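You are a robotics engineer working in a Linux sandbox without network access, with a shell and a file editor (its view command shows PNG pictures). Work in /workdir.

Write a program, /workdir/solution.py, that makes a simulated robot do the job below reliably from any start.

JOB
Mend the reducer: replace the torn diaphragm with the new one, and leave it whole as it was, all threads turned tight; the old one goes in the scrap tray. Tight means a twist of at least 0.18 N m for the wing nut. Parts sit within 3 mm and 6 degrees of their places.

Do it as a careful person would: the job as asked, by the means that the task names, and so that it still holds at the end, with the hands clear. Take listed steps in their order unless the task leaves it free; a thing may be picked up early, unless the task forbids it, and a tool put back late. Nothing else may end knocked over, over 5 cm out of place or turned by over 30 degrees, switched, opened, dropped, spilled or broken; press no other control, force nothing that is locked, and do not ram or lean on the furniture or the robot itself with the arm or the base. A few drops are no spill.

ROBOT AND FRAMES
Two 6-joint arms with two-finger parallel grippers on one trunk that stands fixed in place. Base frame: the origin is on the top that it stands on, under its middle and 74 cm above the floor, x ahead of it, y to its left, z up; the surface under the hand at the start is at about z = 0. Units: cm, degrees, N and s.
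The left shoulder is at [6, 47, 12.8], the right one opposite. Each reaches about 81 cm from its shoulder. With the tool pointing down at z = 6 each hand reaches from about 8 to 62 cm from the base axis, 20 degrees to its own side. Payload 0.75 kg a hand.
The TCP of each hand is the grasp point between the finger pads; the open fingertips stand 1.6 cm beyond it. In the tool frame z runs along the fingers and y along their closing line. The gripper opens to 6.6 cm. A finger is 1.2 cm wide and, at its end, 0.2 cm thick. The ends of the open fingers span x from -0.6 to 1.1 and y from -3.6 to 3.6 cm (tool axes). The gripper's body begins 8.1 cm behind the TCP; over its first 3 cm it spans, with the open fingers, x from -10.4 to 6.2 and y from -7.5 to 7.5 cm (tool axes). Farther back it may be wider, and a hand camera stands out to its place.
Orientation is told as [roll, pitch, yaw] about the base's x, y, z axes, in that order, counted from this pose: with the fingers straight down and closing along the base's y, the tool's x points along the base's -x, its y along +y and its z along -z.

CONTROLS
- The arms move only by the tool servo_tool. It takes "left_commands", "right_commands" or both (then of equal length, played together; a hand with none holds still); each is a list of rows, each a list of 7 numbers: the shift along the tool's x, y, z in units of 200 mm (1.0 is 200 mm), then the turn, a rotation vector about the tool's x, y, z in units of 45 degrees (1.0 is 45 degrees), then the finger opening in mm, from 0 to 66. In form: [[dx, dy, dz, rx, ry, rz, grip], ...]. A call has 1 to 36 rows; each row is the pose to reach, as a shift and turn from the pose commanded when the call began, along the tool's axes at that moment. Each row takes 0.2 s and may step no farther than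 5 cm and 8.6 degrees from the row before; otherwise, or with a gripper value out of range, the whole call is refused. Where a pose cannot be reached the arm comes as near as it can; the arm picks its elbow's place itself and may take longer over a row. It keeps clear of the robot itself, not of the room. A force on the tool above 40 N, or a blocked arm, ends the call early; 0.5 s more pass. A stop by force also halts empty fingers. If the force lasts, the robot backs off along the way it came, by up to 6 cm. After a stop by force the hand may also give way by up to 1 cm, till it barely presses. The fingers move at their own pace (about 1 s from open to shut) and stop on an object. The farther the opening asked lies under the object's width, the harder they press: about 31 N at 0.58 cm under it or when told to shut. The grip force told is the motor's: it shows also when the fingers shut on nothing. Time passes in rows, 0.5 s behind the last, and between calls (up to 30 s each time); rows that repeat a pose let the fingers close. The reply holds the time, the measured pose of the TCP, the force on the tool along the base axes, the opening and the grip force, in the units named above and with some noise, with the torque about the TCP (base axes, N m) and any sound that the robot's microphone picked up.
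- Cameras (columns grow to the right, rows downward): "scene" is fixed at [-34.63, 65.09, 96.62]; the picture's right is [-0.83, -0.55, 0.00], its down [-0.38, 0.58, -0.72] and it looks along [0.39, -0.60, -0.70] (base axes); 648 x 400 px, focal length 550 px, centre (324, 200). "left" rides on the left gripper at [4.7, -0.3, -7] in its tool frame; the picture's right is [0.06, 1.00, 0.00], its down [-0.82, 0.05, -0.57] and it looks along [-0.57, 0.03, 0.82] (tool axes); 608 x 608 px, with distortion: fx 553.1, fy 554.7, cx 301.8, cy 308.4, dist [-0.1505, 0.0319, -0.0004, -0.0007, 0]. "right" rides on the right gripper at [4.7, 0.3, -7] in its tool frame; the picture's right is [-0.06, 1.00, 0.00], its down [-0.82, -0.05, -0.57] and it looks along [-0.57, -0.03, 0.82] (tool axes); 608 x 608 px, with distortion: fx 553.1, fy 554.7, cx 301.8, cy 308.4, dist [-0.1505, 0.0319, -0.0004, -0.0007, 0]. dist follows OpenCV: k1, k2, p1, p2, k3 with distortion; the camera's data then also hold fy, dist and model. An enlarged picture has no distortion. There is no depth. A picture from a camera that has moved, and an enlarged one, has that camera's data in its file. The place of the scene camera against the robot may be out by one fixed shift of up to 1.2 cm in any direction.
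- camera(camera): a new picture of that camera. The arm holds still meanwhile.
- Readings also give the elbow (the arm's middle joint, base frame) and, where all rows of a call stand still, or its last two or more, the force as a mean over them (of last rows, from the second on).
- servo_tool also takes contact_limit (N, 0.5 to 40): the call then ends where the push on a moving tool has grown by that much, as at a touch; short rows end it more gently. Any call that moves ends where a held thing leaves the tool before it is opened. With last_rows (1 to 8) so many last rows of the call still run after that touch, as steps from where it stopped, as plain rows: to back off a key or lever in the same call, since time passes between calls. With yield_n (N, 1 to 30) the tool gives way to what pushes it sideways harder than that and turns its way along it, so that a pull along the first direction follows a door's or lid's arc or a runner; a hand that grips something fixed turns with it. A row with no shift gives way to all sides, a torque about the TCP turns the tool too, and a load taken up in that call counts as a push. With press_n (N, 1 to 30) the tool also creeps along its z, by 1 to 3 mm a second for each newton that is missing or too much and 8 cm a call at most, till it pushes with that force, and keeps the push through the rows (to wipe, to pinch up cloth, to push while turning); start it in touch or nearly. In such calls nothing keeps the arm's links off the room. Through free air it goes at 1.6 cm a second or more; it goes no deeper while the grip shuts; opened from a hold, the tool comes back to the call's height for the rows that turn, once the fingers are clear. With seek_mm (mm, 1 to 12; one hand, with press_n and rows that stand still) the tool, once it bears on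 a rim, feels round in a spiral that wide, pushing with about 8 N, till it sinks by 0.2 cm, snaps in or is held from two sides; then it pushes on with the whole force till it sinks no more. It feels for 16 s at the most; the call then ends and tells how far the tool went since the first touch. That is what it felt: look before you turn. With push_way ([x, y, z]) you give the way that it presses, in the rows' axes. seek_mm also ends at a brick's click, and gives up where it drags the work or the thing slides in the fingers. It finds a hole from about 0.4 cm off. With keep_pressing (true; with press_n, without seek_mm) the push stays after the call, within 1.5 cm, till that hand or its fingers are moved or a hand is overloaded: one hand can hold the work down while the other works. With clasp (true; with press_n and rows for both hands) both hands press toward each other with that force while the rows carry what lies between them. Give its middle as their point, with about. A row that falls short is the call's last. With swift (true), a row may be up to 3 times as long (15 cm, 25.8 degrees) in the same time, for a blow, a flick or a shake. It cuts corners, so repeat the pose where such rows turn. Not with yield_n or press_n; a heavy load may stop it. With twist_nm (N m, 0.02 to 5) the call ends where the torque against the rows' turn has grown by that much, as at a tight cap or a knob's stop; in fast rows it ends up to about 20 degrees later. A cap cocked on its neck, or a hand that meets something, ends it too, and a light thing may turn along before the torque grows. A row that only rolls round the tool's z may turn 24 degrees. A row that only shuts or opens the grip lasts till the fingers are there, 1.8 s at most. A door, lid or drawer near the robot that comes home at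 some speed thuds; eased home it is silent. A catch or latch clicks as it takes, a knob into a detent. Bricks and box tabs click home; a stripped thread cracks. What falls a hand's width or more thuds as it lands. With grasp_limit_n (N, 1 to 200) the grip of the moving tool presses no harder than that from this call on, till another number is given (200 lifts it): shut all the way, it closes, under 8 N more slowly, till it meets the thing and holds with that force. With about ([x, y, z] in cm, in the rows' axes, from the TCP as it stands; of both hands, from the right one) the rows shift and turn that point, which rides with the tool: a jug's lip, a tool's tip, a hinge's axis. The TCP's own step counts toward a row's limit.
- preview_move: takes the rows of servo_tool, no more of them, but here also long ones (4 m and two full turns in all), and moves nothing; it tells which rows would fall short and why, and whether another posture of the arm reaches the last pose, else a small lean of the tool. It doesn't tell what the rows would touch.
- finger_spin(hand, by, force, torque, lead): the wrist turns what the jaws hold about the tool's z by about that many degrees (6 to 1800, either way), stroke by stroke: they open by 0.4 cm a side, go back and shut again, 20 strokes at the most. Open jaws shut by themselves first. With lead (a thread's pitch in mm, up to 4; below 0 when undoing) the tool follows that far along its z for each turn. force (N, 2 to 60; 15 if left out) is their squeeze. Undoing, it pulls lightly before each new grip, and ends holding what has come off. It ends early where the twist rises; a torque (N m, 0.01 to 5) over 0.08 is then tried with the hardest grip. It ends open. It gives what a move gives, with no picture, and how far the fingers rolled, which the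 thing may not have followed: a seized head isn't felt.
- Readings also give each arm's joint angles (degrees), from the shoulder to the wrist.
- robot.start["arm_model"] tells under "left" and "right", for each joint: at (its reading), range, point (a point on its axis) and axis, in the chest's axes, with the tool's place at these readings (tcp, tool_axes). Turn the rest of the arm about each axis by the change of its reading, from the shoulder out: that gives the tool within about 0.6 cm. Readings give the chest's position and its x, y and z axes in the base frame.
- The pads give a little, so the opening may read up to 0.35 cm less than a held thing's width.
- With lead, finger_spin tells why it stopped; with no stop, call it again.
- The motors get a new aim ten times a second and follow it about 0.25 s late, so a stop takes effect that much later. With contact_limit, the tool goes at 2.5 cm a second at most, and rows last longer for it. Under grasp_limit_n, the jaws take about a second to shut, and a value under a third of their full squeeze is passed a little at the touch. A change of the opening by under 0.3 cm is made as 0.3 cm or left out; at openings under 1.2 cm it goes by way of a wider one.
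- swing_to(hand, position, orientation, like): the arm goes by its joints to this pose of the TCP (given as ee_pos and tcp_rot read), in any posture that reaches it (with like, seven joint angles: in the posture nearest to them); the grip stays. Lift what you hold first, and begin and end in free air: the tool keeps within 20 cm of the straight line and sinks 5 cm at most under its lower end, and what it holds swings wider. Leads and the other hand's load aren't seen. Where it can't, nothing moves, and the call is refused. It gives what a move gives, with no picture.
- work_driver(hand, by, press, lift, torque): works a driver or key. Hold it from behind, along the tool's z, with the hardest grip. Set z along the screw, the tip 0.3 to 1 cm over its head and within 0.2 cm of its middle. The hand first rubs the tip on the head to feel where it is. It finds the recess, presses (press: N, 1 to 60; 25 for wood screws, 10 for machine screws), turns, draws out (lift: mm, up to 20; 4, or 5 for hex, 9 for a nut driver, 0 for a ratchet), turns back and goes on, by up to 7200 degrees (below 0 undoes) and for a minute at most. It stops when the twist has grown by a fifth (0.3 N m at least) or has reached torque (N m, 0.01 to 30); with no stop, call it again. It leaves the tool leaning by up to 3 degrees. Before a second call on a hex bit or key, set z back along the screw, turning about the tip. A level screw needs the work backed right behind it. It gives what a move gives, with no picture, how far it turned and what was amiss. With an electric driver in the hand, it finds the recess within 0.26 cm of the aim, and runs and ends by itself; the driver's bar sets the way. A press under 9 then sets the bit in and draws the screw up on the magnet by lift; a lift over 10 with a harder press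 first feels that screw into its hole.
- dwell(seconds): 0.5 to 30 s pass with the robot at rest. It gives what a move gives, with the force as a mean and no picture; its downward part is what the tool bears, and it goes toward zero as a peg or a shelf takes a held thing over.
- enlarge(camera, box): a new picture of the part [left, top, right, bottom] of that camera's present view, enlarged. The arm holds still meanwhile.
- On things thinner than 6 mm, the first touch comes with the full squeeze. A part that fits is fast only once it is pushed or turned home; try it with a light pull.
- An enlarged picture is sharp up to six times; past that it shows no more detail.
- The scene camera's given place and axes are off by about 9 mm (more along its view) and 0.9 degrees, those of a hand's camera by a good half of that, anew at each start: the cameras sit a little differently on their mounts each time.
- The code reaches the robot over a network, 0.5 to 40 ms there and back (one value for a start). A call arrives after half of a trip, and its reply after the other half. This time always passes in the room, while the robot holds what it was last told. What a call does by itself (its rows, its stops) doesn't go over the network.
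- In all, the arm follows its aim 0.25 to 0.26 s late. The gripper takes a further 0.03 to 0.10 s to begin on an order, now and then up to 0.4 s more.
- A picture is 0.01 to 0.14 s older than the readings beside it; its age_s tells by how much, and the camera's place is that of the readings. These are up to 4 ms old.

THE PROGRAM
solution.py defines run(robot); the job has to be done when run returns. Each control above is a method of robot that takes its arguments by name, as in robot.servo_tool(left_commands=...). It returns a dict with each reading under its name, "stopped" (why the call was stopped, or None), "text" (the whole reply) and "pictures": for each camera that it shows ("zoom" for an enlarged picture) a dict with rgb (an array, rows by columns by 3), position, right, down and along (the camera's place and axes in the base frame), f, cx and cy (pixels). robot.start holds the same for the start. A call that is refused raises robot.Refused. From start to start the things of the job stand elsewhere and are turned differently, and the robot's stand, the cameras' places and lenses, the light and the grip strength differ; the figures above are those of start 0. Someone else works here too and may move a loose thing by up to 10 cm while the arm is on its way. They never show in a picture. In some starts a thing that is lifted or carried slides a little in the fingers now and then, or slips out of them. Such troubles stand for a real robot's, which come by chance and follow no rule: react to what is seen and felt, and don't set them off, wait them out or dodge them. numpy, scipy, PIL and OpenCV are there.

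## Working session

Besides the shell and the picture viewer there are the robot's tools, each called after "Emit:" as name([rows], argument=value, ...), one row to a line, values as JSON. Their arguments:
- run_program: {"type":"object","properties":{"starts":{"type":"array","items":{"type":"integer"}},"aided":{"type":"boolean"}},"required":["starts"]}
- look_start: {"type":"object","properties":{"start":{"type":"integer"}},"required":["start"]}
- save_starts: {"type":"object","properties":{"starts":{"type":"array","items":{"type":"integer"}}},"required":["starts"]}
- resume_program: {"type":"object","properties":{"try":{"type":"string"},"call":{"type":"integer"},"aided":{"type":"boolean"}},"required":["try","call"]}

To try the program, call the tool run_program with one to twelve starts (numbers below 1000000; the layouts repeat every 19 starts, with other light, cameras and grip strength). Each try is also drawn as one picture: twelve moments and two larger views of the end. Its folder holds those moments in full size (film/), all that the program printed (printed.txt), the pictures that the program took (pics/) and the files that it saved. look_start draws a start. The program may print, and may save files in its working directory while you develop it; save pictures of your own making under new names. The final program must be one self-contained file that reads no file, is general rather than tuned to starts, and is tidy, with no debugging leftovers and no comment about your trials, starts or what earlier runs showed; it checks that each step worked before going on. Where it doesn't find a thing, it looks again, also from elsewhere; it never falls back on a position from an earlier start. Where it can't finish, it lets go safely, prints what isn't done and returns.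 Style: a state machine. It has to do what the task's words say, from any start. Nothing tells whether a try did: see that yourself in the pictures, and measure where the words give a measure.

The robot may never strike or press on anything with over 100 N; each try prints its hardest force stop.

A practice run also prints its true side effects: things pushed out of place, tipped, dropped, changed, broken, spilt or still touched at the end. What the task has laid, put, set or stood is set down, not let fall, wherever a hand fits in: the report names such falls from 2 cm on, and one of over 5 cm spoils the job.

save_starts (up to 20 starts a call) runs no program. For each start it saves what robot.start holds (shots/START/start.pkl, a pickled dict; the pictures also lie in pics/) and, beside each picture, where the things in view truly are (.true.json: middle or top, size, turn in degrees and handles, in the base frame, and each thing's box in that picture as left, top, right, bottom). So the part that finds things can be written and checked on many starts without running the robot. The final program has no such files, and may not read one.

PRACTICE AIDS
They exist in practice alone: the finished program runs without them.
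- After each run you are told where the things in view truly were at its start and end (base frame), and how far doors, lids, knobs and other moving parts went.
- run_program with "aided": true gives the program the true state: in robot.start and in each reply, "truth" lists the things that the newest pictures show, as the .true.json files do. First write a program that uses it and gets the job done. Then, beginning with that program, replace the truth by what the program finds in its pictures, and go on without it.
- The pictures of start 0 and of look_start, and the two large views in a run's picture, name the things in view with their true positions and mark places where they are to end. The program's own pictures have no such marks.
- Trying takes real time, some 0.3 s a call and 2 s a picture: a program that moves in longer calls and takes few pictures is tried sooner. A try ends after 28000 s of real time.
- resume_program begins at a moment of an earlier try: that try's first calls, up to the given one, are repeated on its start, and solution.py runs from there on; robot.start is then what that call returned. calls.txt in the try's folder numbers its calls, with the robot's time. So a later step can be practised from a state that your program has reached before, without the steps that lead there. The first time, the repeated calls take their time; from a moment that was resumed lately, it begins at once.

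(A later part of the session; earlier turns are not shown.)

```bash
cd /workdir && ls && wc -l src/*.py build.py && cat build.py && ls runs | tail -20
```

```text
build.py
crop.py
dev.py
devlib.py
e1.py
e2.py
e3.py
e4.py
e5.py
e6.py
e7.py
e8.py
ed.py
lib0.py
mk.sh
mont.py
old
pics
plot.py
runs
s1.sh
shots
solution.py
src
start0
t1.py
t10.py
t11.py
t12.py
t13.py
t14.py
t15.py
t16.py
t17.py
t18.py
t19.py
t2.py
t20.py
t21.py
t21b.py
t22.py
t23.py
t24.py
t25.py
t26.py
t3.py
t4.py
t5.py
t6.py
t7.py
t8.py
t9.py
tmp
xlib.py
  221 src/arm.py
   64 src/chain.py
  319 src/geom.py
  437 src/hand.py
  274 src/job.py
   82 src/models.py
  315 src/world.py
   14 build.py
 1726 total
import sys,re
PARTS='geom,models,chain,arm,world,hand,job'.split(',')
def source(final):
    out=[]
    for p in PARTS:
        s=open(f'/workdir/src/{p}.py').read()
        s=re.sub(r'(?m)^from (%s) import \*\n'%'|'.join(PARTS),'',s)
        if final: s=re.sub(r'(?m)^ *(log|dump)\(.*\n','',s)
        out.append(s.strip('\n'))
    return '\n\n\n'.join(out)+'\n'
if __name__=='__main__':
    if sys.argv[1]=='final': s=source(True)
    else: s=source(False)+''.join('\n\n'+open('/workdir/'+f).read() for f in ['devlib.py']+sys.argv[2:])
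    open('/workdir/solution.py','w').write(s)
037_start216
037_start218
037_start219
037_start220
037_start34
038_start220
039_start220
039_start221
039_start222
039_start223
039_start224
039_start225
039_start226
039_start227
039_start228
039_start229
039_start230
039_start231
040_start223
041_start223
```

```bash
cd /workdir && cat src/job.py
```

```text
from hand import *

# ---------------------------------------------------------------- the job, as a state machine


class State(enum.Enum):
    """Each state is run by the method of its name, which returns the next state."""

    CLEAR_VIEW = "clear the view of the table"
    SURVEY = "find the reducer and its leaflet"
    SEARCH = "find the loose things"
    RIGHT_FALLEN = "set a fallen thing down flat"
    UNDO_NUTS = "take off the wing nuts"
    LIFT_COVER = "lift off the cover"
    SCRAP_TORN = "put the torn diaphragm in the scrap tray"
    SEAT_NEW = "seat the new diaphragm"
    REFIT_COVER = "put the cover back"
    START_NUTS = "put the wing nuts on their studs"
    RUN_NUTS = "run the wing nuts down"
    TIGHTEN_NUTS = "turn the wing nuts tight"
    FINISH = "take the hands away"
    RECOVER = "get clear after a trouble"
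    GIVE_UP = "let go and stop"


class Job:
    TRIES = 6       # troubles that one state may meet

    def __init__(self, robot):
        self.robot, self.bench = robot, Bench()
        self.hands = [Hand(robot, side, self.bench) for side in ("left", "right")]
        self.pending = State.CLEAR_VIEW         # the step to go on with after a recovery or a search
        self.troubles = collections.Counter()

    def run(self):
        state = self.pending
        while state is not None:
            if state not in (State.SEARCH, State.RIGHT_FALLEN, State.RECOVER, State.GIVE_UP):
                self.pending = state
            log('=====', state.name); STAGE[0] = state.name; keep(self, state)
            try:
                state = getattr(self, state.name.lower())()
            except (Trouble, self.robot.Refused) as trouble:
                print(f"Trouble in the step '{state.value}': {trouble}")
                log('TROUBLE', trouble)
                self.troubles[self.pending] += 1
                state = State.RECOVER if self.troubles[self.pending] <= self.TRIES else State.GIVE_UP

    # -- helpers

    def call(self, at, thing=None, goal=None):
        """The hand best fit to work at a place, or to take a thing from there to a goal or else to a free spot.

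        The other one gets out of the way."""
        def effort(hand):
            reach = norm(at[:2, 3] - hand.base) - 2 * hand.sign
            if thing is None:
                return reach
            try:
                hand.plan_grasp(thing, goal)
                return reach + (2 * apart(self.bench.free_spot(hand, thing), at) if goal is None else 0.0)
            except Trouble:
                return np.inf

        chosen, other = sorted(self.hands, key=effort)
        other.park()
        return chosen

    def outlooks(self):
        """Pictures of the table with their camera's pose and what blocks them: the scene, then from the hands held high."""
        for hand in self.hands:
            hand.park()
        scene = View(self.robot.camera(camera="scene")["pictures"]["scene"])
        yield scene, scene.told, []
        for look in (105, 70, 140):
            for hand in self.hands:
                hand.park(look)
                yield hand.look(), hand.camera, [(fingers(hand.gap), inv(hand.mount))]

    def scan(self, shape, yaws, least):
        """Places on the table where a shape seems to stand, from one outlook after the other."""
        bench, step = self.bench, 12
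        shrink = {FRESH: 1, NUT: 1, LEAFLET: 3}.get(shape, 2)
        sigma = [3, 3, 1, 1, 1, 10] if shape is LEAFLET else [3, 3, 0.1, 0.3, 0.3, 10]
        known = [(MAST, np.eye(4)), (OPEN, bench.reducer), (LEAFLET, bench.leaflet)]
        known += [(thing.shape, thing.at) for thing in bench.things if not thing.lost]
        for view, camera, blockers in self.outlooks():
            back = inv(camera)
            guesses = [back @ flat(x, y, 0, yaw) for x in range(0, 66, step) for y in range(-48, 49, step) for yaw in yaws]
            guesses = [g for g in guesses if g[2, 3] > 20 and view.inside(view.project(g[None, :3, 3]), -20)[0]]
            blockers += [(other, back @ at) for other, at in known if at is not None]
            window = 0.65 * step * view.focal[0] / min(g[2, 3] for g in guesses)
            fit = view.search(shape, guesses, window, sigma, blockers, shrink, 12)
            log('scan', fit, fit.merit, pose_step(camera @ fit.at)); dump(view, [(shape, fit.at)] + blockers, 'scan')
            if fit.merit > least and fit.count > 0.5 * len(view.edges(shape, fit.at)[0]):
                yield upright(camera @ fit.at, 0.0)

    def locate(self, thing):
        """Looks for a lost thing: standing near its last place, askew there, and then all over the table."""
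        last = thing.at
        near = [(at, Hand.find) for at in self.bench.resting_places(thing)]
        if near and thing.rests:
            near.append((last, Hand.find_askew))
        afar = ((at, Hand.find) for at in self.scan(thing.shape, range(0, thing.period or 1, 15), 0.33))
        for at, find in itertools.chain(near, afar):
            thing.at = flat(*at[:3, 3], yaw_of(at if last is None else last))
            with contextlib.suppress(Trouble):
                find(self.call(thing.at), thing)
                return True
        thing.at, thing.askew = last, False
        return False

    # -- the states

    def clear_view(self):
        for hand in self.hands:
            hand.withdraw()
        return State.SURVEY

    def survey(self):
        bench = self.bench
        for at in self.scan(CLOSED, range(0, 360, 15), 0.36):
            bench.place_reducer(at)
            bench.leaflet = next(self.scan(LEAFLET, range(-48, 49, 8), 0.35), None)
            if bench.leaflet is None:
                break
            for hand in self.hands:
                hand.learn_errors()
                hand.park()
            self.pending = State.UNDO_NUTS
            return State.SEARCH
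        raise Trouble("the reducer or its leaflet isn't found")

    def search(self):
        bench = self.bench
        for thing in bench.things:
            if thing.lost and not self.locate(thing):
                raise Trouble(f"the {thing.name} isn't found anywhere")
            if thing.askew and thing is bench.torn and bench.in_tray(thing):
                thing.askew = False
            if thing.askew:
                return State.RIGHT_FALLEN
        return self.pending

    def right_fallen(self):
        thing = next(thing for thing in self.bench.things if thing.askew)
        hand = self.call(thing.at, thing)
        if thing not in self.bench.nuts:
            hand.take(thing)
            hand.put_aside()
            return State.SEARCH
        hand.stand_up(thing)
        if not self.locate(thing) or thing.askew:
            raise Trouble("a wing nut doesn't stand yet")
        return State.SEARCH

    def undo_nuts(self):
        bench = self.bench
        for nut in bench.nuts:
            if nut.stage == "fast" and bench.on_reducer(nut.at):
                hand = self.call(bench.reducer @ nut.stud)
                hand.undo(nut)
                hand.put_aside()
            nut.stage = "off"
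        return State.LIFT_COVER

    def lift_cover(self):
        bench, cover = self.bench, self.bench.cover
        if bench.on_reducer(cover.at):
            hand = self.call(cover.at, cover)
            hand.take(cover)
            hand.put_aside()
        return State.SCRAP_TORN

    def scrap_torn(self):
        bench, torn = self.bench, self.bench.torn
        if not bench.in_tray(torn):
            hand = self.call(bench.tray.at, torn, raised(bench.tray.at, TRAY_FLOOR))
            hand.find(bench.tray)
            floor = upright(bench.tray.at, TRAY_FLOOR)
            hand.take(torn, floor)
            hand.set_down(floor, hand.bearing(floor[:, 3]))
            hand.find(bench.tray)
            hand.find(torn)
        if not bench.in_tray(torn):
            raise Trouble("the torn diaphragm doesn't lie in the tray")
        return State.SEAT_NEW

    def put_in_place(self, thing, entry):
        """Takes a thing to its seat on the reducer, and sees that it sits there."""
        goal = self.bench.reducer @ thing.seat
        hand = self.call(thing.at, thing, goal)
        hand.take(thing, goal)
        hand.fit_on(entry, None if thing.period else hand.bearing(goal[:, 3]))
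        hand.release()
        if not hand.sits(thing):
            raise Trouble(f"the {thing.name} doesn't sit in its place")

    def seat_new(self):
        self.put_in_place(self.bench.fresh, FLANGE_Z + 0.1)
        return State.REFIT_COVER

    def refit_cover(self):
        bench = self.bench
        if self.troubles[State.REFIT_COVER] and bench.opened and not self.call(bench.reducer).sits(bench.fresh):
            self.pending = State.SEAT_NEW
            raise Trouble("the new diaphragm has been pushed off its seat")
        self.put_in_place(bench.cover, STUD_TOP)
        return State.START_NUTS

    def start_nuts(self):
        for nut in self.bench.nuts:
            if nut.stage == "off":
                hand = self.call(nut.at, nut, self.bench.reducer @ nut.seat)
                hand.take(nut)
                hand.fit_on(STUD_TOP, hand.sweep_start(nut) + SWEEP - 30)
                hand.release()
                nut.stage, nut.turns = "started", THREAD_TURNS
                return State.RUN_NUTS
        return State.TIGHTEN_NUTS

    def run_nuts(self):
        for nut in self.bench.nuts:
            if nut.stage == "started":
                hand = self.call(nut.at)
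                hand.run_down(nut)
                hand.read_nut(nut)
                log('turns', nut.turns, nut.at[2, 3])
                if nut.at[2, 3] > LUG_TOP + (0.25 if nut.turns > 1.5 else 0.45):
                    nut.turns = THREAD_TURNS - 1
                    hand.undo(nut)
                    nut.stage = "off"
                    raise Trouble("a wing nut binds on its way down")
                nut.stage = "down"
        return State.START_NUTS

    def tighten_nuts(self):
        for nut in reversed(self.bench.nuts):
            if nut.stage == "down":
                if not self.call(nut.at).tighten(nut):
                    nut.stage, self.pending = "started", State.RUN_NUTS
                    raise Trouble("a wing nut isn't down tight")
                nut.stage = "tight"
        return State.FINISH

    def finish(self):
        for hand in self.hands:
            hand.park()
        print("The reducer is mended.")

    def recover(self):
        for thing in self.bench.things:
            thing.lost |= thing.askew
        for hand in self.hands:
            if hand.held is not None:
                hand.put_aside()
            elif hand.tool[2, 3] < 12:
                hand.release(min(hand.gap + 1.0, 6.6))
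        return self.pending if self.pending in (State.CLEAR_VIEW, State.SURVEY) else State.SEARCH

    def give_up(self):
        for hand in self.hands:
            for let_go in (hand.put_aside, hand.shed):
                with contextlib.suppress(Trouble, self.robot.Refused):
                    if hand.held is not None:
                        let_go()
            with contextlib.suppress(Trouble, self.robot.Refused):
                hand.park()
        steps = list(State)
        print("Not done:", "; ".join(step.value for step in steps[steps.index(self.pending):steps.index(State.FINISH)]))


def run(robot):
    Job(robot).run()
```

```bash
cd /workdir && cat src/hand.py
```

```text
from world import *

# ---------------------------------------------------------------- what a hand can do

SWEEP = 240         # degrees of the wrist's range that are used over a nut
FIRM_TWIST = 0.4    # N m read at the wrist: the 0.18 that counts as tight, and room for the joint's friction
FORK, LAG = 1.5, 30  # an opening that clears a nut's hub, and the degrees by which its wings trail such a fork
RUN_TIPS = 6.55     # the fingertips' height while they run a nut: opened there, they clear the dome


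def yaw_above(tool, low):
    """The tool's yaw, counted within the sweep that begins at `low`."""
    return low + SWEEP / 2 + wrap(heading(tool) - low - SWEEP / 2)


class Hand(Arm):
    """An arm at the bench: it gets about, finds things, takes them and sets them down, and works the nuts."""

    def __init__(self, robot, side, bench):
        super().__init__(robot, side)
        self.bench = bench
        self.low = 0.0      # the yaw at which the sweep over the nut in work begins

    # -- getting about

    def go(self, goal, pace=2.5):
        for slack in (1.5, 2.5):
            stopped = self.move(goal, pace)
            self.check_hold()
            if stopped and "left the tool" not in stopped:
                raise Trouble(f"the {self.side} hand: {stopped}")
            if not stopped and norm(gap_between(goal, self.tool)[:3]) < slack:
                return
        raise Trouble(f"the {self.side} hand doesn't get to its place")

    def travel(self, goal):
        for corner in self.bench.route(self, goal):
            self.go(corner, 2.5 if apart(corner, self.tool) > 1 else 1.5)

    def withdraw(self):
        """Up and back toward the shoulder, away from whatever stands ahead."""
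        way = self.base - self.tool[:2, 3]
        way *= np.clip(norm(way) - 20, 0, 12) / norm(way)
        self.go(pose((*way, CLEAR_Z - self.tool[2, 3])) @ self.tool)

    def park(self, look=105):
        """Out of the way, high up, with the camera turned by `look` toward the middle of the table."""
        goal = down(self.base[0] + 20, self.base[1], CLEAR_Z, -self.sign * look)
        if norm(gap_between(goal, self.tool)) > 6:
            self.grip = 66.0 if self.held is None else self.grip
            self.travel(goal)

    def face(self, target, distance, yaw):
        """Takes a picture of a point from about that distance and yaw."""
        self.grip = 66.0 if self.held is None else self.grip
        self.travel(self.bench.viewpoint(self, target, distance, yaw))
        return self.look()

    # -- seeing

    def blockers(self, skip=(), fixed=()):
        """What may hide things from the hand camera, in that camera's frame."""
        back = inv(self.camera)
        out = [(fingers(self.gap + 0.1 * (self.held is not None)), inv(self.mount))]
        for thing in self.bench.things:
            if thing is self.held and thing not in skip:
                out.append((thing.shape, inv(self.mount) @ self.hold))
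            elif thing not in skip and not thing.lost and thing is not self.bench.tray:
                out.append((thing.shape, back @ thing.at))
        return out + [(shape, back @ at) for shape, at in fixed if at is not None]

    def sight(self, view, wide=False):
        """The reducer's pose as this picture has it, if it shows; what is seen also goes into the calibration."""
        bench, flange = self.bench, flat(0, 0, FLANGE_Z)
        parts = [bench.torn] if bench.opened else [bench.torn, bench.cover]
        blockers = self.blockers([thing for thing in parts if thing is not self.held], [(LEAFLET, bench.leaflet)])
        guess, shape = inv(self.camera) @ bench.reducer, CLOSED if bench.nuts[0].stage == "fast" else OPEN
        if wide:
            guesses = [pose(axes=turn((pitch, 0, 0))) @ guess @ flat(0, 0, 0, yaw)
                       for pitch in range(-6, 7, 3) for yaw in range(-12, 13, 4)]
            guesses += [g @ flat(0, 0, 0, 180) for g in guesses if not self.sightings]
            fit = view.search(shape, guesses, 150, [2, 2, 2, 5, 5, 8], blockers[:1], 2, 8)
        elif shape is CLOSED or bench.opened:
            fit = view.search(shape, [guess], 24, [0.3, 0.3, 0.3, 0.7, 0.7, 0.7], blockers, 2, 2)
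        else:       # a loosened cover gives the height and the tilt, but it has play on the studs
            cover = view.search(COVER, [guess @ flange], 24, [0.3, 0.3, 0.1, 0.25, 0.25, 1], blockers, 2, 2)
            lid = cover.at if cover.score > 0.38 else guess @ flange
            blockers.append((COVER, lid))
            fit = view.search(OPEN, [lid @ inv(flange)], 10, [0.15, 0.15, 0.03, 0.1, 0.1, 0.7], blockers, 2, 2)
        log('sight', self.side, fit, pose_step(inv(bench.reducer) @ self.camera @ fit.at)); dump(view, [(shape, fit.at)] + blockers, 'sight')
        if fit.score < (0.45 if wide else 0.4) or fit.count < (120 if wide else 50):
            return bench.reducer
        if abs(yaw_of(inv(guess) @ fit.at)) > 90:
            bench.place_reducer(bench.reducer @ flat(0, 0, 0, 180))
        elif not wide and apart(self.camera @ fit.at, bench.reducer) > 0.5 and len(self.sightings) >= 7:
            return bench.reducer
        self.sightings.append((self.q, fit.at, softened(fit.info, 0.05, 0.15), bench.reducer))
        self.calibrate()
        return self.camera @ fit.at

    def learn_errors(self):
        """Looks at the reducer from high up and then from several sides, to learn how the readings are off."""
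        middle = apply(self.bench.reducer, (0, 0, 5))
        self.sightings, self.errors = [], np.zeros(15)
        self.park()
        self.see_fingers(self.look())
        for change, distance in ((0, 42), (0, 28), (45, 19), (-45, 19), (90, 21), (-90, 21), (0, 17), (20, 30), (-20, 23)):
            view = self.face(middle, distance, self.bearing(middle) + change)
            self.see_fingers(view)
            self.sight(view, wide=len(self.sightings) < 3)
            if len(self.sightings) >= 7 or (distance < 25 and not self.sightings):
                break
        log('errors', self.errors, self.finger_fit)
        if len(self.sightings) < 5 or self.finger_fit is None:
            raise Trouble(f"the {self.side} camera doesn't make out the reducer")

    def spot(self, thing, view, around, radius):
        """Looks for a thing within `radius` of a pose, and notes where it is; tells whether it is seen."""
        bench, back = self.bench, inv(self.camera)
        steps = np.arange(-(radius // 4), radius // 4 + 1) * 4.0
        yaws = (0,) if thing.period is None or thing.askew or radius < 1 else range(0, thing.period, 12)
        guesses = [back @ pose((x, y, 0)) @ around @ flat(0, 0, 0, yaw) for x in steps for y in steps for yaw in yaws]
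        guesses = [g for g in guesses if g[2, 3] > 3 and view.inside(view.project(g[None, :3, 3]), -60)[0]]
        if not guesses:
            return False
        window = min(radius, 2.6) * view.focal[0] / min(g[2, 3] for g in guesses)
        blockers = self.blockers([thing], [(LEAFLET, bench.leaflet), (OPEN, None if bench.on_reducer(around) else bench.reducer)])
        sigma = np.repeat([thing.radius / 8, 6], 3) if thing.askew else [1, 1, 0.04, 0.3, 0.3, 10]
        fit = view.search(thing.shape, guesses, window, sigma, blockers, 2)
        at = self.camera @ fit.at
        log('spot', thing.name, fit, pose_step(at)); dump(view, [(thing.shape, fit.at)] + blockers, 'spot')
        if fit.merit < (0.3 if radius < 1 else 0.38) or fit.count < 40:
            return False
        thing.at, thing.lost = thing.turned_like(at, around), False
        return True

    def find(self, thing):
        """Finds a thing where it was last seen or, by wider looks from other sides, near there."""
        last, thing.askew = upright(thing.at), False
        if self.spot(thing, self.face(last[:3, 3], thing.distance, heading(self.tool)), last, 6):
            return
        for change in (0, 120, 120):
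            if self.spot(thing, self.face(last[:3, 3], 34, heading(self.tool) + change), last, 12):
                seen = flat(*thing.at[:3, 3], yaw_of(last))
                if self.spot(thing, self.face(seen[:3, 3], thing.distance, heading(self.tool)), seen, 3):
                    return
        thing.at, thing.lost = last, True
        raise Trouble(f"the {thing.name} isn't found")

    def find_askew(self, thing):
        """Looks from all sides for a thing that has fallen and doesn't stand flat; a second look must bear it out."""
        x, y = thing.at[:2, 3]
        thing.askew = True
        for yaw in self.bearing((x, y)) + np.array([0, 80, -80, 150]):
            view, back = self.face(np.array([x, y, thing.radius / 2]), thing.distance + 8, yaw), inv(self.camera)
            guesses = [g for g in (back @ at for at in thing.fallen_poses(x, y)) if thing.plain(g)]
            sigma, shrink = np.repeat([thing.radius / 4, 12], 3), 2 + int(thing.radius / 2.5)
            fit = view.search(thing.shape, guesses, 170, sigma, self.blockers([thing]), shrink, 40, back[:3, 2])
            at = thing.turned_like(self.camera @ fit.at, thing.at)
            log('askew', thing.name, fit, pose_step(at), tilt_of(at)); dump(view, [(thing.shape, fit.at)], 'askew')
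            if fit.merit > 0.33 and thing.plain(fit.at) and thing.lowest(at) > -1.5:
                if self.spot(thing, self.face(at[:3, 3], thing.distance, tilt_way(at) + 180), at, 2):
                    return
        raise Trouble(f"the {thing.name} isn't found")

    def measure_hold(self, view):
        """Notes where the held thing sits in the fingers; tells whether it is made out."""
        thing = self.held
        yaws = (0,) if thing.period is None else (0, -20, -10, 10, 20) if thing.radius < 2 else (0, -5, 5)
        blockers, tilt = self.blockers(self.bench.things), 2.5 if thing.radius < 2 else 5.0
        for swings in ((0,), (-24, -12, 12, 24)):
            swung = [inv(self.mount) @ pose((0, 0, 1), turn((0, swing, 0))) @ pose((0, 0, -1)) @ self.hold for swing in swings]
            fit = view.search(thing.shape, [guess @ flat(0, 0, z, yaw) for guess in swung for yaw in yaws for z in (0, -0.4)],
                              40, [0.4, 0.4, 0.4, tilt, tilt, 10], blockers, 2, 6)
            log('hold', thing.name, fit, pose_step(pose(axes=DOWN) @ self.mount @ fit.at), self.gap); dump(view, [(thing.shape, fit.at)] + blockers, 'hold')
            if fit.score > 0.42:
                self.hold = self.mount @ fit.at
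                return True
        return False

    # -- taking and setting down

    def check_hold(self):
        thing = self.held
        if thing is not None and self.gap < 0.1:
            thing.at, thing.lost, self.held = upright(self.tool @ self.hold, 0.0), True, None
            raise Trouble(f"the {thing.name} slipped out of the fingers")

    def plan_grasp(self, thing, goal=None):
        """A yaw and lean that serve to take the thing and, if a goal is given, to set it down there."""
        options = []
        for cost, yaw, lean in thing.ways(self.bearing(thing.at[:, 3])):
            tools = [thing.grasp(yaw, lean)]
            if goal is not None:
                tools.append(tool_for(inv(tools[0]) @ thing.at, goal, None if thing.period else self.bearing(goal[:, 3])))
            tools += [raised(t, STUD_TOP + HEADROOM - thing.lowest(at)) for t, at in zip(tools, (thing.at, goal))]
            options.append((cost + abs(wrap(yaw - heading(self.tool))) / 200, tools))
        tool = self.bench.choose(self, options)[0]
        return heading(tool), np.degrees(np.arcsin(-tool[2, 0]))

    def lower(self, goal, start=1.6, step=0.4):
        """Comes down onto a pose from just above it; tells how far short it stays."""
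        self.go(raised(goal, start), 1.0)
        self.settle(raised(goal, start), 0.2, 0.5)
        short = self.descend(goal, step)
        self.check_hold()
        return short

    def take(self, thing, goal=None):
        if not thing.askew:
            self.find(thing)
        yaw, lean = self.plan_grasp(thing, goal)
        self.grip = 10 * (thing.width + 2.2)
        self.travel(thing.grasp(yaw, lean) @ pose((0, 0, -3.5)))
        before = thing.at if thing.askew else upright(thing.at)
        if not self.spot(thing, self.look(), before, 0.9):
            raise Trouble(f"the {thing.name} is no longer where it was")
        tool = thing.grasp(yaw + wrap(yaw_of(thing.at) - yaw_of(before)) * bool(thing.period), lean)
        if self.lower(tool, 1.9) > 0.35:
            raise Trouble(f"the fingers don't get down to the {thing.name}")
        self.relax()
        self.set_grip(0)
        if abs(self.gap - thing.width) > 0.35:
            raise Trouble(f"the fingers didn't shut on the {thing.name}")
        self.held, self.hold, thing.askew = thing, inv(self.tool) @ thing.at, False
        self.go(raised(tool, STUD_TOP + 1.1 - thing.at[2, 3] if self.bench.on_reducer(thing.at) else 1.5), 0.4)
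        self.measure_hold(self.look())
        thing.at = self.tool @ self.hold

    def release(self, width=None):
        """Opens the fingers and draws them straight up."""
        thing, tool = self.held, self.tool
        self.relax()
        if thing is not None:
            thing.at, self.held = tool @ self.hold, None
        self.set_grip(width or self.gap + 1.6)
        self.go(raised(tool, 3.5), 0.8)

    def shed(self):
        """Lets a thing that isn't under control down until it touches, and lets go of it."""
        thing = self.held
        self.descend(raised(self.tool, -(self.tool @ self.hold)[2, 3]), 0.5)
        self.release(self.gap + 2.5)
        thing.lost = True

    def set_down(self, at, yaw):
        thing = self.held
        self.travel(raised(tool_for(self.hold, at, yaw), 4.0))
        if not self.measure_hold(self.look()):
            self.shed()
            raise Trouble(f"the {thing.name} has turned in the fingers")
        short = self.lower(tool_for(self.hold, raised(at, -0.35), yaw)) - 0.35
        log('set down', thing.name, short, self.force)
        if short > 0.5:
            self.bench.taken.append((at[:2, 3], thing.radius))
            raise Trouble(f"the {thing.name} meets something on its way down")
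        self.release()
        thing.at = upright(thing.at, at[2, 3])

    def put_aside(self):
        tool = self.bench.free_spot(self, self.held)
        self.set_down(upright(tool @ self.hold, 0.0), heading(tool))

    def stand_up(self, nut):
        """Takes a lying nut aslant and tips it onto its hub; if there is no room to lean, it is only moved to where there is."""
        self.take(nut)
        aslant = abs(self.tool[2, 0]) > 0.4
        options = [(own / 8, [down(x, y, 2.3, yaw, lean) for lean in (0, *Nut.LEANS)])
                   for own, x, y in self.bench.bare_places(self, nut)[:120:2] for yaw in range(0, 360, 30)]
        level, _, tipped = self.bench.choose(self, options)
        self.travel(raised(tipped if aslant else level, 1.5))
        self.shed()

    def fit_on(self, entry, yaw=None):
        """Brings the held thing down onto its seat, whose guide begins at the height `entry`."""
        thing, seat = self.held, self.held.seat
        depth = entry - seat[2, 3]
        for x, y in ((0, 0), (0, 0), (0.1, 0), (-0.1, 0), (0, 0.1), (0, -0.1)):
            self.travel(raised(tool_for(self.hold, self.bench.reducer @ seat, yaw), depth + 1.5))
            view = self.look()
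            if not self.measure_hold(view):
                raise Trouble(f"the {thing.name} isn't made out in the fingers")
            at = upright(self.sight(view) @ seat) @ flat(x, y)
            tool = tool_for(self.hold, at, yaw)
            self.lower(raised(tool, depth + 0.25), 1.1, 0.3)
            self.steer(tool)
            log('above', pose_step(inv(at) @ self.tool @ self.hold), self.force)
            short = self.descend(raised(tool, depth - 0.35))
            log('entry', short, pose_step(inv(at) @ self.tool @ self.hold), self.force)
            if short < 0.15:
                self.press(4.0, 8 + int(8 * depth))
                self.check_hold()
                view = self.look()
                if self.measure_hold(view) and (self.tool @ self.hold)[2, 3] - at[2, 3] < min(0.5 * depth, 0.35):
                    log('seen', pose_step(inv(at) @ self.tool @ self.hold))
                    return
            self.go(raised(self.tool, max(tool[2, 3] + depth + 1.0 - self.tool[2, 3], 0.5)), 0.4)
        raise Trouble(f"the {thing.name} doesn't go into its place")

    def sits(self, thing):
        """Looks at the reducer and tells whether a thing is on its seat."""
        thing.at = self.bench.reducer @ thing.seat
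        view = self.face(thing.at[:3, 3], thing.distance, heading(self.tool))
        place = self.sight(view) @ thing.seat
        seen = self.spot(thing, view, place, 3)
        log('sits', seen, pose_step(inv(place) @ thing.at))
        return seen and apart(thing.at, place) < 0.32

    # -- the nuts

    def sweep_start(self, nut):
        """The yaw at which the hand's sweep over a stud begins."""
        x, y = (self.bench.reducer @ nut.stud)[:2, 3]
        bearing = self.bearing((x, y))
        risks = {turned: self.bench.risk(self, down(x, y, RUN_TIPS + TIP, bearing + turned)) for turned in range(-165, 166, 15)}
        return bearing + min(range(-165, -74, 15),
                             key=lambda low: sum(risks[low + k] for k in range(0, SWEEP + 1, 15)) + abs(low + 120) / 100)

    def read_nut(self, nut):
        """Looks at a nut on its stud, and notes how it stands there."""
        bench, view = self.bench, self.look()
        stud = self.sight(view) @ nut.stud
        back, blockers = inv(self.camera) @ stud, self.blockers([nut], [(OPEN, bench.reducer)])
        guesses = [back @ flat(0, 0, z, yaw) for z in (LUG_TOP, 5.9, THREAD_TOP) for yaw in range(0, 180, 12)]
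        fit = view.search(NUT, guesses, 16, [0.06, 0.06, 0.3, 1, 1, 10], blockers, 2)
        seen = inv(back) @ fit.at
        log('nut', fit, pose_step(seen)); dump(view, [(NUT, fit.at)] + blockers, 'nut')
        if fit.merit < 0.38 or norm(seen[:2, 3]) > 0.35:
            raise Trouble("a wing nut isn't seen on its stud")
        nut.at = upright(stud @ seen)

    def straddle(self, nut, way, tips):
        """Sets the open fingers down on both sides of a nut's hub, with room to turn it that way."""
        self.low = self.sweep_start(nut)
        first = self.low + 5 if way > 0 else self.low + SWEEP - 185
        self.grip = 22.0
        for _ in range(3):
            before = yaw_of(nut.at)
            yaw = first + (before + 90 - first) % 180
            self.travel(down(*(self.bench.reducer @ nut.stud)[:2, 3], 8.6 + TIP, yaw))
            self.read_nut(nut)
            change = wrap(yaw_of(nut.at) - before, 180)
            if abs(change) < 12:
                break
        if self.lower(down(*nut.at[:2, 3], tips + TIP, yaw + change), 1.9) > 0.3:
            raise Trouble("the fingers don't get down beside a wing nut")
        self.relax()

    def stroke(self, nut, end, pace, twist, width=FORK, **options):
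        """Takes the wings between the fingers and turns them toward a yaw of the sweep; True if the twist ends it."""
        self.set_grip(width)
        if self.gap > 2.0:
            raise Trouble("the fingers shut on a wing nut's tips")
        before = yaw_above(self.tool, self.low)
        for _ in range(3):
            stopped = self.roll(self.low + end - yaw_above(self.tool, self.low), pace, twist_nm=twist, **options)
            log('stroke', round(yaw_above(self.tool, self.low)), self.tool[:3, 3], self.reply[self.side + '_wrist_torque'][2], self.gap, stopped and stopped[:50])
            if not stopped or "left the tool" not in stopped:
                break
        rolled = yaw_above(self.tool, self.low) - before
        turned = np.sign(rolled) * max(0.0, abs(rolled) - LAG * self.gap / FORK)
        nut.at, nut.turns = flat(*nut.at[:3, 3], before + turned - 90), nut.turns + turned / 360
        return bool(stopped) and "left the tool" not in stopped

    def go_back(self, nut, way):
        """Lets go of the wings and stands ready beside them, as far back in the sweep as there is room."""
        first = self.low - 15 if way > 0 else self.low + SWEEP - 165
        yaw, (x, y) = first + (yaw_of(nut.at) + 90 - first) % 180, nut.at[:2, 3]
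        self.set_grip(2.2 if self.tool[2, 3] < RUN_TIPS + TIP - 0.25 else 4.0)
        self.keep_place(down(x, y, RUN_TIPS + TIP, heading(self.tool)), 0.3)
        if self.gap < 3.5:
            self.set_grip(4.0)
        if self.roll(yaw - yaw_above(self.tool, self.low)):
            raise Trouble("the fingers meet something beside a wing nut")
        self.keep_place(down(x, y, RUN_TIPS + TIP, heading(self.tool)), 0.17)

    def keep_place(self, tool, close):
        way = gap_between(tool, self.tool)
        if norm(way[:2]) > close or abs(way[2]) > close:
            self.settle(tool, 0.12, 0.15, 6)
            self.relax()
            if norm(gap_between(tool, self.tool)[:3]) > 0.5:
                raise Trouble("the hand doesn't keep its place over a wing nut")

    def comes_off(self, nut):
        """Tries a nut with a light pull on its hub, and lifts it off if it follows."""
        self.set_grip(0)
        tool = self.tool
        self.press(-3.0, 12)
        log('pull', self.tool[2, 3] - tool[2, 3], self.force, self.gap)
        if self.tool[2, 3] < tool[2, 3] + 0.2 or abs(self.gap - nut.width) > 0.25:
            self.relax()
            return False
        self.held, self.hold = nut, inv(tool) @ flat(*nut.at[:2, 3], THREAD_TOP, heading(tool) - 90)
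        self.go(raised(tool, 2.0), 0.4)
        self.measure_hold(self.look())
        return True

    def undo(self, nut):
        """Runs a nut up its stud and lifts it off; one that binds on the way is run in a little and out again."""
        self.straddle(nut, 1, RUN_TIPS if nut.turns > 0.5 else LUG_TOP + nut.tips)
        if nut.turns <= 0.5:
            self.stroke(nut, yaw_above(self.tool, self.low) - self.low + 55, 7.0, 0.6, 0.0)
        for _ in range(24):
            self.go_back(nut, 1)
            if nut.turns > THREAD_TURNS:
                if self.comes_off(nut):
                    return
                self.go_back(nut, 1)
            if self.stroke(nut, SWEEP, 12.0, 0.3):
                self.stroke(nut, 0, 12.0, 0.3)
                self.stroke(nut, SWEEP, 12.0, 0.3)
        raise Trouble("a wing nut doesn't come off")

    def run_down(self, nut):
        """Starts a nut's thread with its hub held square, and turns it down until the twist grows."""
        self.straddle(nut, -1, RUN_TIPS)
        for strokes in range(20):
            high = strokes < 2 and nut.at[2, 3] > THREAD_TOP - 0.3
            if self.stroke(nut, 0, 12.0 if nut.turns > 1.2 else 7.0, 0.15, 0.9 if high else FORK):
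                return self.release(2.6)
            self.go_back(nut, -1)
        raise Trouble("a wing nut doesn't run down its thread")

    def tighten(self, nut):
        """Turns a seated nut in small steps; tells whether the twist came well above what counts as tight."""
        self.straddle(nut, -1, LUG_TOP + nut.tips)
        self.set_grip(0)
        twists = []
        while len(twists) < 50 and yaw_above(self.tool, self.low) > self.low - 10 and not self.roll(-3.0, hold=1):
            twists.append(self.reply[self.side + "_wrist_torque"][2])
            log('tighten', round(heading(self.tool), 1), twists[-1], self.gap, self.force, self.tool[:3, 3], self.reply.get('sound'), self.reply['stopped'])
            if len(twists) > 2 and min(twists[-2:]) > FIRM_TWIST:
                break
        nut.at = flat(*nut.at[:3, 3], heading(self.tool) - 70)
        self.release(2.2)
        return len(twists) > 2 and min(twists[-2:]) > FIRM_TWIST
```

```bash
cd /workdir && cat src/world.py
```

```text
from arm import *

# ---------------------------------------------------------------- the bench and what stands on it

CLEAR_Z = 31.0      # a hand this high passes over everything on the table
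HEADROOM = 2.5      # between a carried thing and what it passes over
LEANING = [(0, 15), (0, 30), (0, 45), (0, 60), (0, 75), (3, 30), (3, 45), *itertools.product((2.5, 4.8, 7), (0, 15))]

MAST = Shape([], [lathe([(5.0, 0), (5.0, 6), (3.5, 11)], sides=12),
                  np.vstack([lathe([(2.8, 10)], sides=8), lathe([(2.8, 60)], (-14, 0), 8)])])
LEAFLET_BULK = Shape([], [np.vstack([slab(9.65, 21, 0, 0.1), slab(0.1, 21, LEAFLET_TOP - 0.1, LEAFLET_TOP) + (5, 0, 0)])])
REDUCER_BULK = Shape([], [slab(5, 8.5, 0, 0.8), lathe([(5.2, 0), (5.2, 5.6)], sides=16), slab(1.1, 7.5, 4, 5.6),
                          prism([(-7.3, -3.4), (-7.3, 3), (9, -5), (9, 5)], 0, 3.4)])
HAND = np.array([(x, s * y, z) for s in (-1, 1) for x, y, z in [
    (3, 7.5, -8.1), (-3, 7.5, -8.1), (-10.4, 3, -8.1), (-10.4, 3, -15), (6.2, 3, -8.1), (5, 1.5, -6),
    (4, 4, -20), (-4, 4, -20), (2, 5.5, -4.3), (-2.6, 5.5, -4.3), (1.4, 3.8, -1.3), (-1.4, 3.8, -1.3), (0.3, 2.3, 1.7)]])


class Trouble(Exception):
    """A step went wrong in a way that another try may mend."""


class Thing:
    """A loose part, and what is known of it."""

    name = shape = None
    radius = height = 0.0
    period = None                   # the turn after which it looks the same; None if it is round
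    seat = None                     # its pose on the reducer, as it is laid on
    width = tips = turned = 0.0     # the fingers take it by a width, their tips at a height, turned by an angle
    rests = ()                      # (height of its lowest point, tilt) after a fall

    def __init__(self):
        self.at = None              # where it was last seen
        self.lost = True
        self.askew = False          # it has fallen, and doesn't stand flat

    @property
    def distance(self):
        """The camera's distance for a close look."""
        return 15 + 1.3 * self.radius

    def lowest(self, at):
        return apply(at, self.shape.corners)[:, 2].min()

    def turned_like(self, at, other):
        """Of the poses that look like `at`, the one whose yaw is nearest to the other's."""
        if self.period is None:
            return at
        return at @ flat(0, 0, 0, self.period * round(wrap(yaw_of(other) - yaw_of(at)) / self.period))

    def fallen_poses(self, x, y):
        for floor, tilt in self.rests:
            for way in range(0, 360, {0: 360, 15: 60}.get(tilt, 30)):
                for yaw in range(0, self.period or 1, 20):
                    at = flat(x, y, 0, way) @ pose(axes=turn((0, tilt, 0))) @ flat(0, 0, 0, yaw)
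                    yield raised(at, floor - self.lowest(at))

    def plain(self, at):
        """Whether a pose in the camera's frame shows enough of the thing to tell it by."""
        return -at[:3, 2] @ at[:3, 3] > 0.42 * norm(at[:3, 3])

    def grasp(self, yaw, lean):
        """The tool's pose with its fingertips at the thing's place for them."""
        tool = down(0, 0, 0, yaw, lean)
        return pose(apply(self.at, (0, 0, self.tips)) - apply(tool, (0, 0, TIP))) @ tool

    def ways(self, bearing):
        """(cost, yaw, lean) of the grasps that serve for it."""
        if not self.askew:
            if self.period:
                return [(0, yaw_of(self.at) + self.turned + change, 0) for change in (0, 180)]
            return [(lean / 4, bearing + change, lean) for change in range(-165, 166, 15) for lean in (0, 12, 24)]
        ways = []
        for yaw, lean in itertools.product(tilt_way(self.at) + np.arange(0, 360, 15), range(-36, 49, 12)):
            _, across, along = self.at[:3, 2] @ down(0, 0, 0, yaw, lean)[:3, :3]
            swing = np.degrees(np.arccos(min(-along, 1.0)))
            if abs(across) < 0.13 and swing < 42:
                ways.append((swing / 4, yaw, lean))
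        return ways


class Tray(Thing):
    name, shape, radius, height, period = "scrap tray", TRAY, 9.9, 2.8, 180


class Cover(Thing):
    name, shape, radius, height, period = "cover", COVER, 7.6, 4.2, 180
    seat, width, tips, rests = flat(0, 0, FLANGE_Z), 3.15, 2.7, LEANING


class Diaphragm(Thing):
    radius, height = 4.2, 2.1
    seat, width, tips, rests = flat(0, 0, SEAT_Z), 1.1, 0.95, LEANING

    def __init__(self, name, shape):
        super().__init__()
        self.name, self.shape = name, shape


class Nut(Thing):
    """It is taken by its hub, but by the tips of its wings when it lies on its side."""

    name, shape, radius, height, period = "wing nut", NUT, 1.7, 1.7, 180
    turned, rests = 90, ((0, 90), (0, 124))
    LEANS = 50, -42     # of the hand, as it takes a lying nut and as it stands it up

    def __init__(self, side):
        super().__init__()
        self.stud = flat(0, side * STUD_Y)      # on the reducer
        self.seat = raised(self.stud, THREAD_TOP)
        self.stage = "fast"                     # then "off", "started", "down" and "tight"
        self.turns = 0.0                        # how far it has been run up its thread

    @property
    def width(self):
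        return 3.0 if self.askew else 1.3

    @property
    def tips(self):
        return 0.6 if self.askew else 0.35

    def fallen_poses(self, x, y):
        for (floor, tilt), way in itertools.product(self.rests, range(0, 360, 10)):
            at = flat(x, y, 0, way) @ pose(axes=turn((0, tilt, 0)))
            yield raised(at, floor - self.lowest(at))

    def plain(self, at):
        return True

    def grasp(self, yaw, lean):
        tool = super().grasp(yaw, lean)
        if self.askew:
            return raised(tool, self.lowest(self.at) - 0.05 - apply(tool, fingers(0).corners)[:, 2].min())
        return tool

    def ways(self, bearing):
        if self.askew:
            return [(0, tilt_way(self.at) + 180, self.LEANS[0]), (8, tilt_way(self.at) + 180, 0)]
        return super().ways(bearing)


def upright(p, z=None):
    return flat(p[0, 3], p[1, 3], p[2, 3] if z is None else z, yaw_of(p))


def apart(a, b):
    return norm(a[:2, 3] - b[:2, 3])


def off_line(place, a, b):
    """How far a place on the table is from the line between two poses."""
    way, place = b[:2, 3] - a[:2, 3], place[:2] - a[:2, 3]
    return norm(place - way * np.clip(place @ way / max(way @ way, 1e-6), 0, 1))


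def tool_for(hold, at, yaw=None):
    """The tool's pose that brings a held thing to a pose; with a yaw for the tool, the thing's own is free."""
    tool = at @ inv(hold)
    return tool if yaw is None else at @ flat(0, 0, 0, yaw - heading(tool)) @ inv(hold)


def distance_to(shape, at, points):
    """About how far the nearest of the points is from a shape."""
    own = apply(inv(at), points)
    return min((own @ planes[:, :3].T + planes[:, 3]).max(1).min() for planes in shape.planes)


class Bench:
    """What is known of the table, and the choice of poses that keep clear of it all."""

    def __init__(self):
        self.reducer = self.leaflet = None
        self.nuts = [Nut(1), Nut(-1)]
        self.cover, self.tray = Cover(), Tray()
        self.torn, self.fresh = Diaphragm("torn diaphragm", TORN), Diaphragm("new diaphragm", FRESH)
        self.things = [*self.nuts, self.cover, self.torn, self.fresh, self.tray]
        self.taken = []     # (place, radius) on the table where something was in the way

    def place_reducer(self, at):
        self.reducer = at
        for thing in (self.cover, self.torn, *self.nuts):
            thing.at, thing.lost = at @ (raised(thing.stud, LUG_TOP) if thing in self.nuts else thing.seat), False

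    def resting_places(self, thing):
        """Where a lost thing may have come to rest: on its seat or in the tray, if it was near there, or on the table."""
        if thing.at is None:
            return []
        places = [upright(thing.at, 0.0)]
        if thing is not self.tray and not self.tray.lost and apart(self.tray.at, thing.at) < self.tray.radius:
            places.insert(0, upright(thing.at, TRAY_FLOOR))
        if thing.seat is not None and apart(self.reducer @ thing.seat, thing.at) < 3:
            places.insert(0, self.reducer @ thing.seat)
        return places

    @property
    def opened(self):
        return self.cover.lost or apart(self.cover.at, self.reducer) > 1 or self.cover.at[2, 3] > FLANGE_Z + 1

    def on_reducer(self, at):
        return apart(at, self.reducer) < 8 and at[2, 3] > 3

    def in_tray(self, thing):
        corners = apply(inv(self.tray.at) @ thing.at, thing.shape.corners)
        return (abs(corners[:, :2]) < (6.6, 7.6)).all() and corners[:, 2].min() < TRAY_FLOOR + 0.6

    def risk(self, arm, tool):
        """A cost that grows as the hand, or what it holds, nears the leaflet, the mast or the things on the table."""
        if self.leaflet is None:
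            return max(0.0, CLEAR_Z - 2 - tool[2, 3]) ** 2
        hand = both = apply(tool, HAND)
        if arm.held is not None:
            both = np.vstack([hand, apply(tool @ arm.hold, lathe([(arm.held.radius, 0)], sides=10))])
        low = [pose(point) for point in hand[(HAND[:, 2] < -5) & (hand[:, 2] < 6)]]
        return (max(0.0, 5.0 - distance_to(LEAFLET_BULK, self.leaflet, both)) ** 2
                + max(0.0, 4.0 - distance_to(MAST, pose(arm.errors[6:9]), both)) ** 2
                + 30 * max(0.0, 0.3 - distance_to(REDUCER_BULK, self.reducer, hand)) ** 2
                + sum(3 * max(0.0, self.top_between(p, p, 3.0, arm.held) + 1.0 - p[2, 3]) ** 2 for p in low))

    def cost(self, arm, tools):
        """How hard it is for the arm to take all these poses; infinite if it can't."""
        total = 0.0
        for tool in tools:
            q = arm.solve(tool)
            if q is None:
                return np.inf
            total += (self.risk(arm, tool) + (max(0.0, 55 - q[2]) / 15) ** 2 + (max(0.0, q[2] - 150) / 8) ** 2
                      + (max(0.0, 20 - q[4]) / 8) ** 2 + (q[5] / 170) ** 4)
        return total

    def choose(self, arm, options):
        """The poses of the best among (own cost, poses)."""
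        best, chosen = np.inf, None
        for own, tools in sorted(options, key=lambda option: option[0]):
            total = own + self.cost(arm, tools) if own < best else np.inf
            if total < best:
                best, chosen = total, tools
        if chosen is None:
            raise Trouble(f"a place is out of the {arm.side} hand's reach")
        return chosen

    def viewpoint(self, arm, target, distance, yaw):
        """A pose from which the hand camera has the target in the free part of its picture."""
        ahead = apply(arm.built_mount, np.array([0, -0.16, 0.987]) * distance)
        options = []
        for change in range(-180, 180, 15):
            for lean in (0, 15, 30):
                tool = down(0, 0, 0, yaw + change, lean)
                options.append(((change / 40) ** 2 + lean / 5, [pose(target - tool[:3, :3] @ ahead) @ tool]))
        return self.choose(arm, options)[0]

    def top_between(self, a, b, radius, skip=None):
        """The height of the tallest thing within `radius` of the line between two places."""
        tops = [] if self.reducer is None else [(self.reducer, 8.6, STUD_TOP)]
        for thing in self.things:
            if thing is not skip and thing.at is not None:
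                sizes = [(1.6, thing.height), (thing.radius, 2.3)] if thing is self.cover else [(thing.radius, thing.height)]
                tops += [(thing.at, size, 2 * thing.at[2, 3] - thing.lowest(thing.at) + height) for size, height in sizes]
        return max((top for at, size, top in tops if off_line(at[:, 3], a, b) < size + radius), default=0.0)

    def route(self, arm, goal):
        """Poses that lead to the goal: up, across and down, over the low things and round the tall ones."""
        start, thing, end = arm.tool, arm.held, arm.solve(goal)
        if end is None:
            raise Trouble(f"a place is out of the {arm.side} hand's reach")
        if apart(start, goal) < 1.0 and abs(wrap(heading(goal) - heading(start))) < 10:
            return [goal]
        below, radius = TIP + 1.5, 5.0
        if thing is not None:
            below = HEADROOM + max(p[2, 3] - thing.lowest(p @ arm.hold) for p in (start, goal))
            radius = max(thing.radius + 2, 4.0)
        turns = [arm.tool_at(q, arm.errors)[:3, :3] for q in np.linspace(arm.q, end, 9)]
        way = goal[:3, 3] - start[:3, 3]
        aside = np.array([-way[1], way[0], 0]) / max(norm(way[:2]), 1e-6)
        best, chosen = np.inf, [goal]
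        for lift, bend in itertools.product((0, 7, 14, 21), (0, 6, -6, 12, -12)):
            if abs(bend) / 4 + lift / 3 >= best:
                continue
            middle = pose(start[:3, 3] + way / 2 + bend * aside, turns[4])
            height = below + lift + max(self.top_between(p, middle, radius, thing) for p in (start, goal))
            a, b = (raised(p, height - p[2, 3]) if p[2, 3] < height - 0.4 else p for p in (start, goal))
            middle[2, 3] = (a[2, 3] + b[2, 3]) / 2
            places = np.vstack([np.linspace(a[:3, 3], middle[:3, 3], 5)[1:], np.linspace(middle[:3, 3], b[:3, 3], 5)[1:-1]])
            total = abs(bend) / 4 + lift / 3 + max(self.risk(arm, pose(*pair)) for pair in zip(places, turns[1:]))
            corners = [a] * (a is not start) + [middle] * (bend != 0) + [b] * (b is not goal) + [goal]
            if total < best and all(arm.solve(p) is not None for p in (middle, *corners)):
                best, chosen = total, corners
        if best == np.inf:
            raise Trouble(f"the {arm.side} hand finds no clear way")
        return chosen

    def bare_places(self, arm, thing):
        """(cost, x, y) of the best bare places for a thing: near the reducer, and off the ways that parts are carried."""
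        loose = [t for t in self.things if t is not thing and t.at is not None and not self.on_reducer(t.at)]
        others = [(t.at[:2, 3], t.radius + 10 * t.lost) for t in loose]
        others += [(arm.base, 14.0), (arm.base - (12, 0), 10.0), (arm.errors[6:8], 5.5), *self.taken]
        ranked = []
        for x, y in itertools.product(np.arange(-4.0, 44.0, 2.0), np.arange(-60.0, 14.0, 2.0)):
            place = np.array([arm.base[0] + x, arm.base[1] + arm.sign * y, 0.5])
            room = min(*(norm(place[:2] - middle) - size for middle, size in others),
                       distance_to(REDUCER_BULK, self.reducer, [place]),
                       distance_to(LEAFLET_BULK, self.leaflet, [place]) - 2) - thing.radius
            if room > 1.0:
                reach = np.hypot(x, y)
                under = [min(off_line(place, t.at, self.reducer), off_line(t.at[:, 3], pose(place), self.reducer)) for t in loose]
                ranked.append((max(0.0, 5.5 - room) ** 2 + norm(place[:2] - self.reducer[:2, 3]) / 6
                               + max(0.0, reach - 42) / 4 + max(0.0, 22 - reach) / 2
                               + sum(max(0.0, thing.radius + 8 - gap) / 2 for gap in under), *place[:2]))
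        return sorted(ranked)

    def free_spot(self, arm, thing):
        """The tool's pose over a bare place, for setting down the thing."""
        hold = arm.hold if thing is arm.held else inv(down(0, 0, thing.tips + TIP))
        return self.choose(arm, [(own, [tool_for(hold, flat(x, y), arm.bearing((x, y)) + change)])
                                 for own, x, y in self.bare_places(arm, thing)[:25] for change in (-90, -45, 0, 45, 90)])[0]
```

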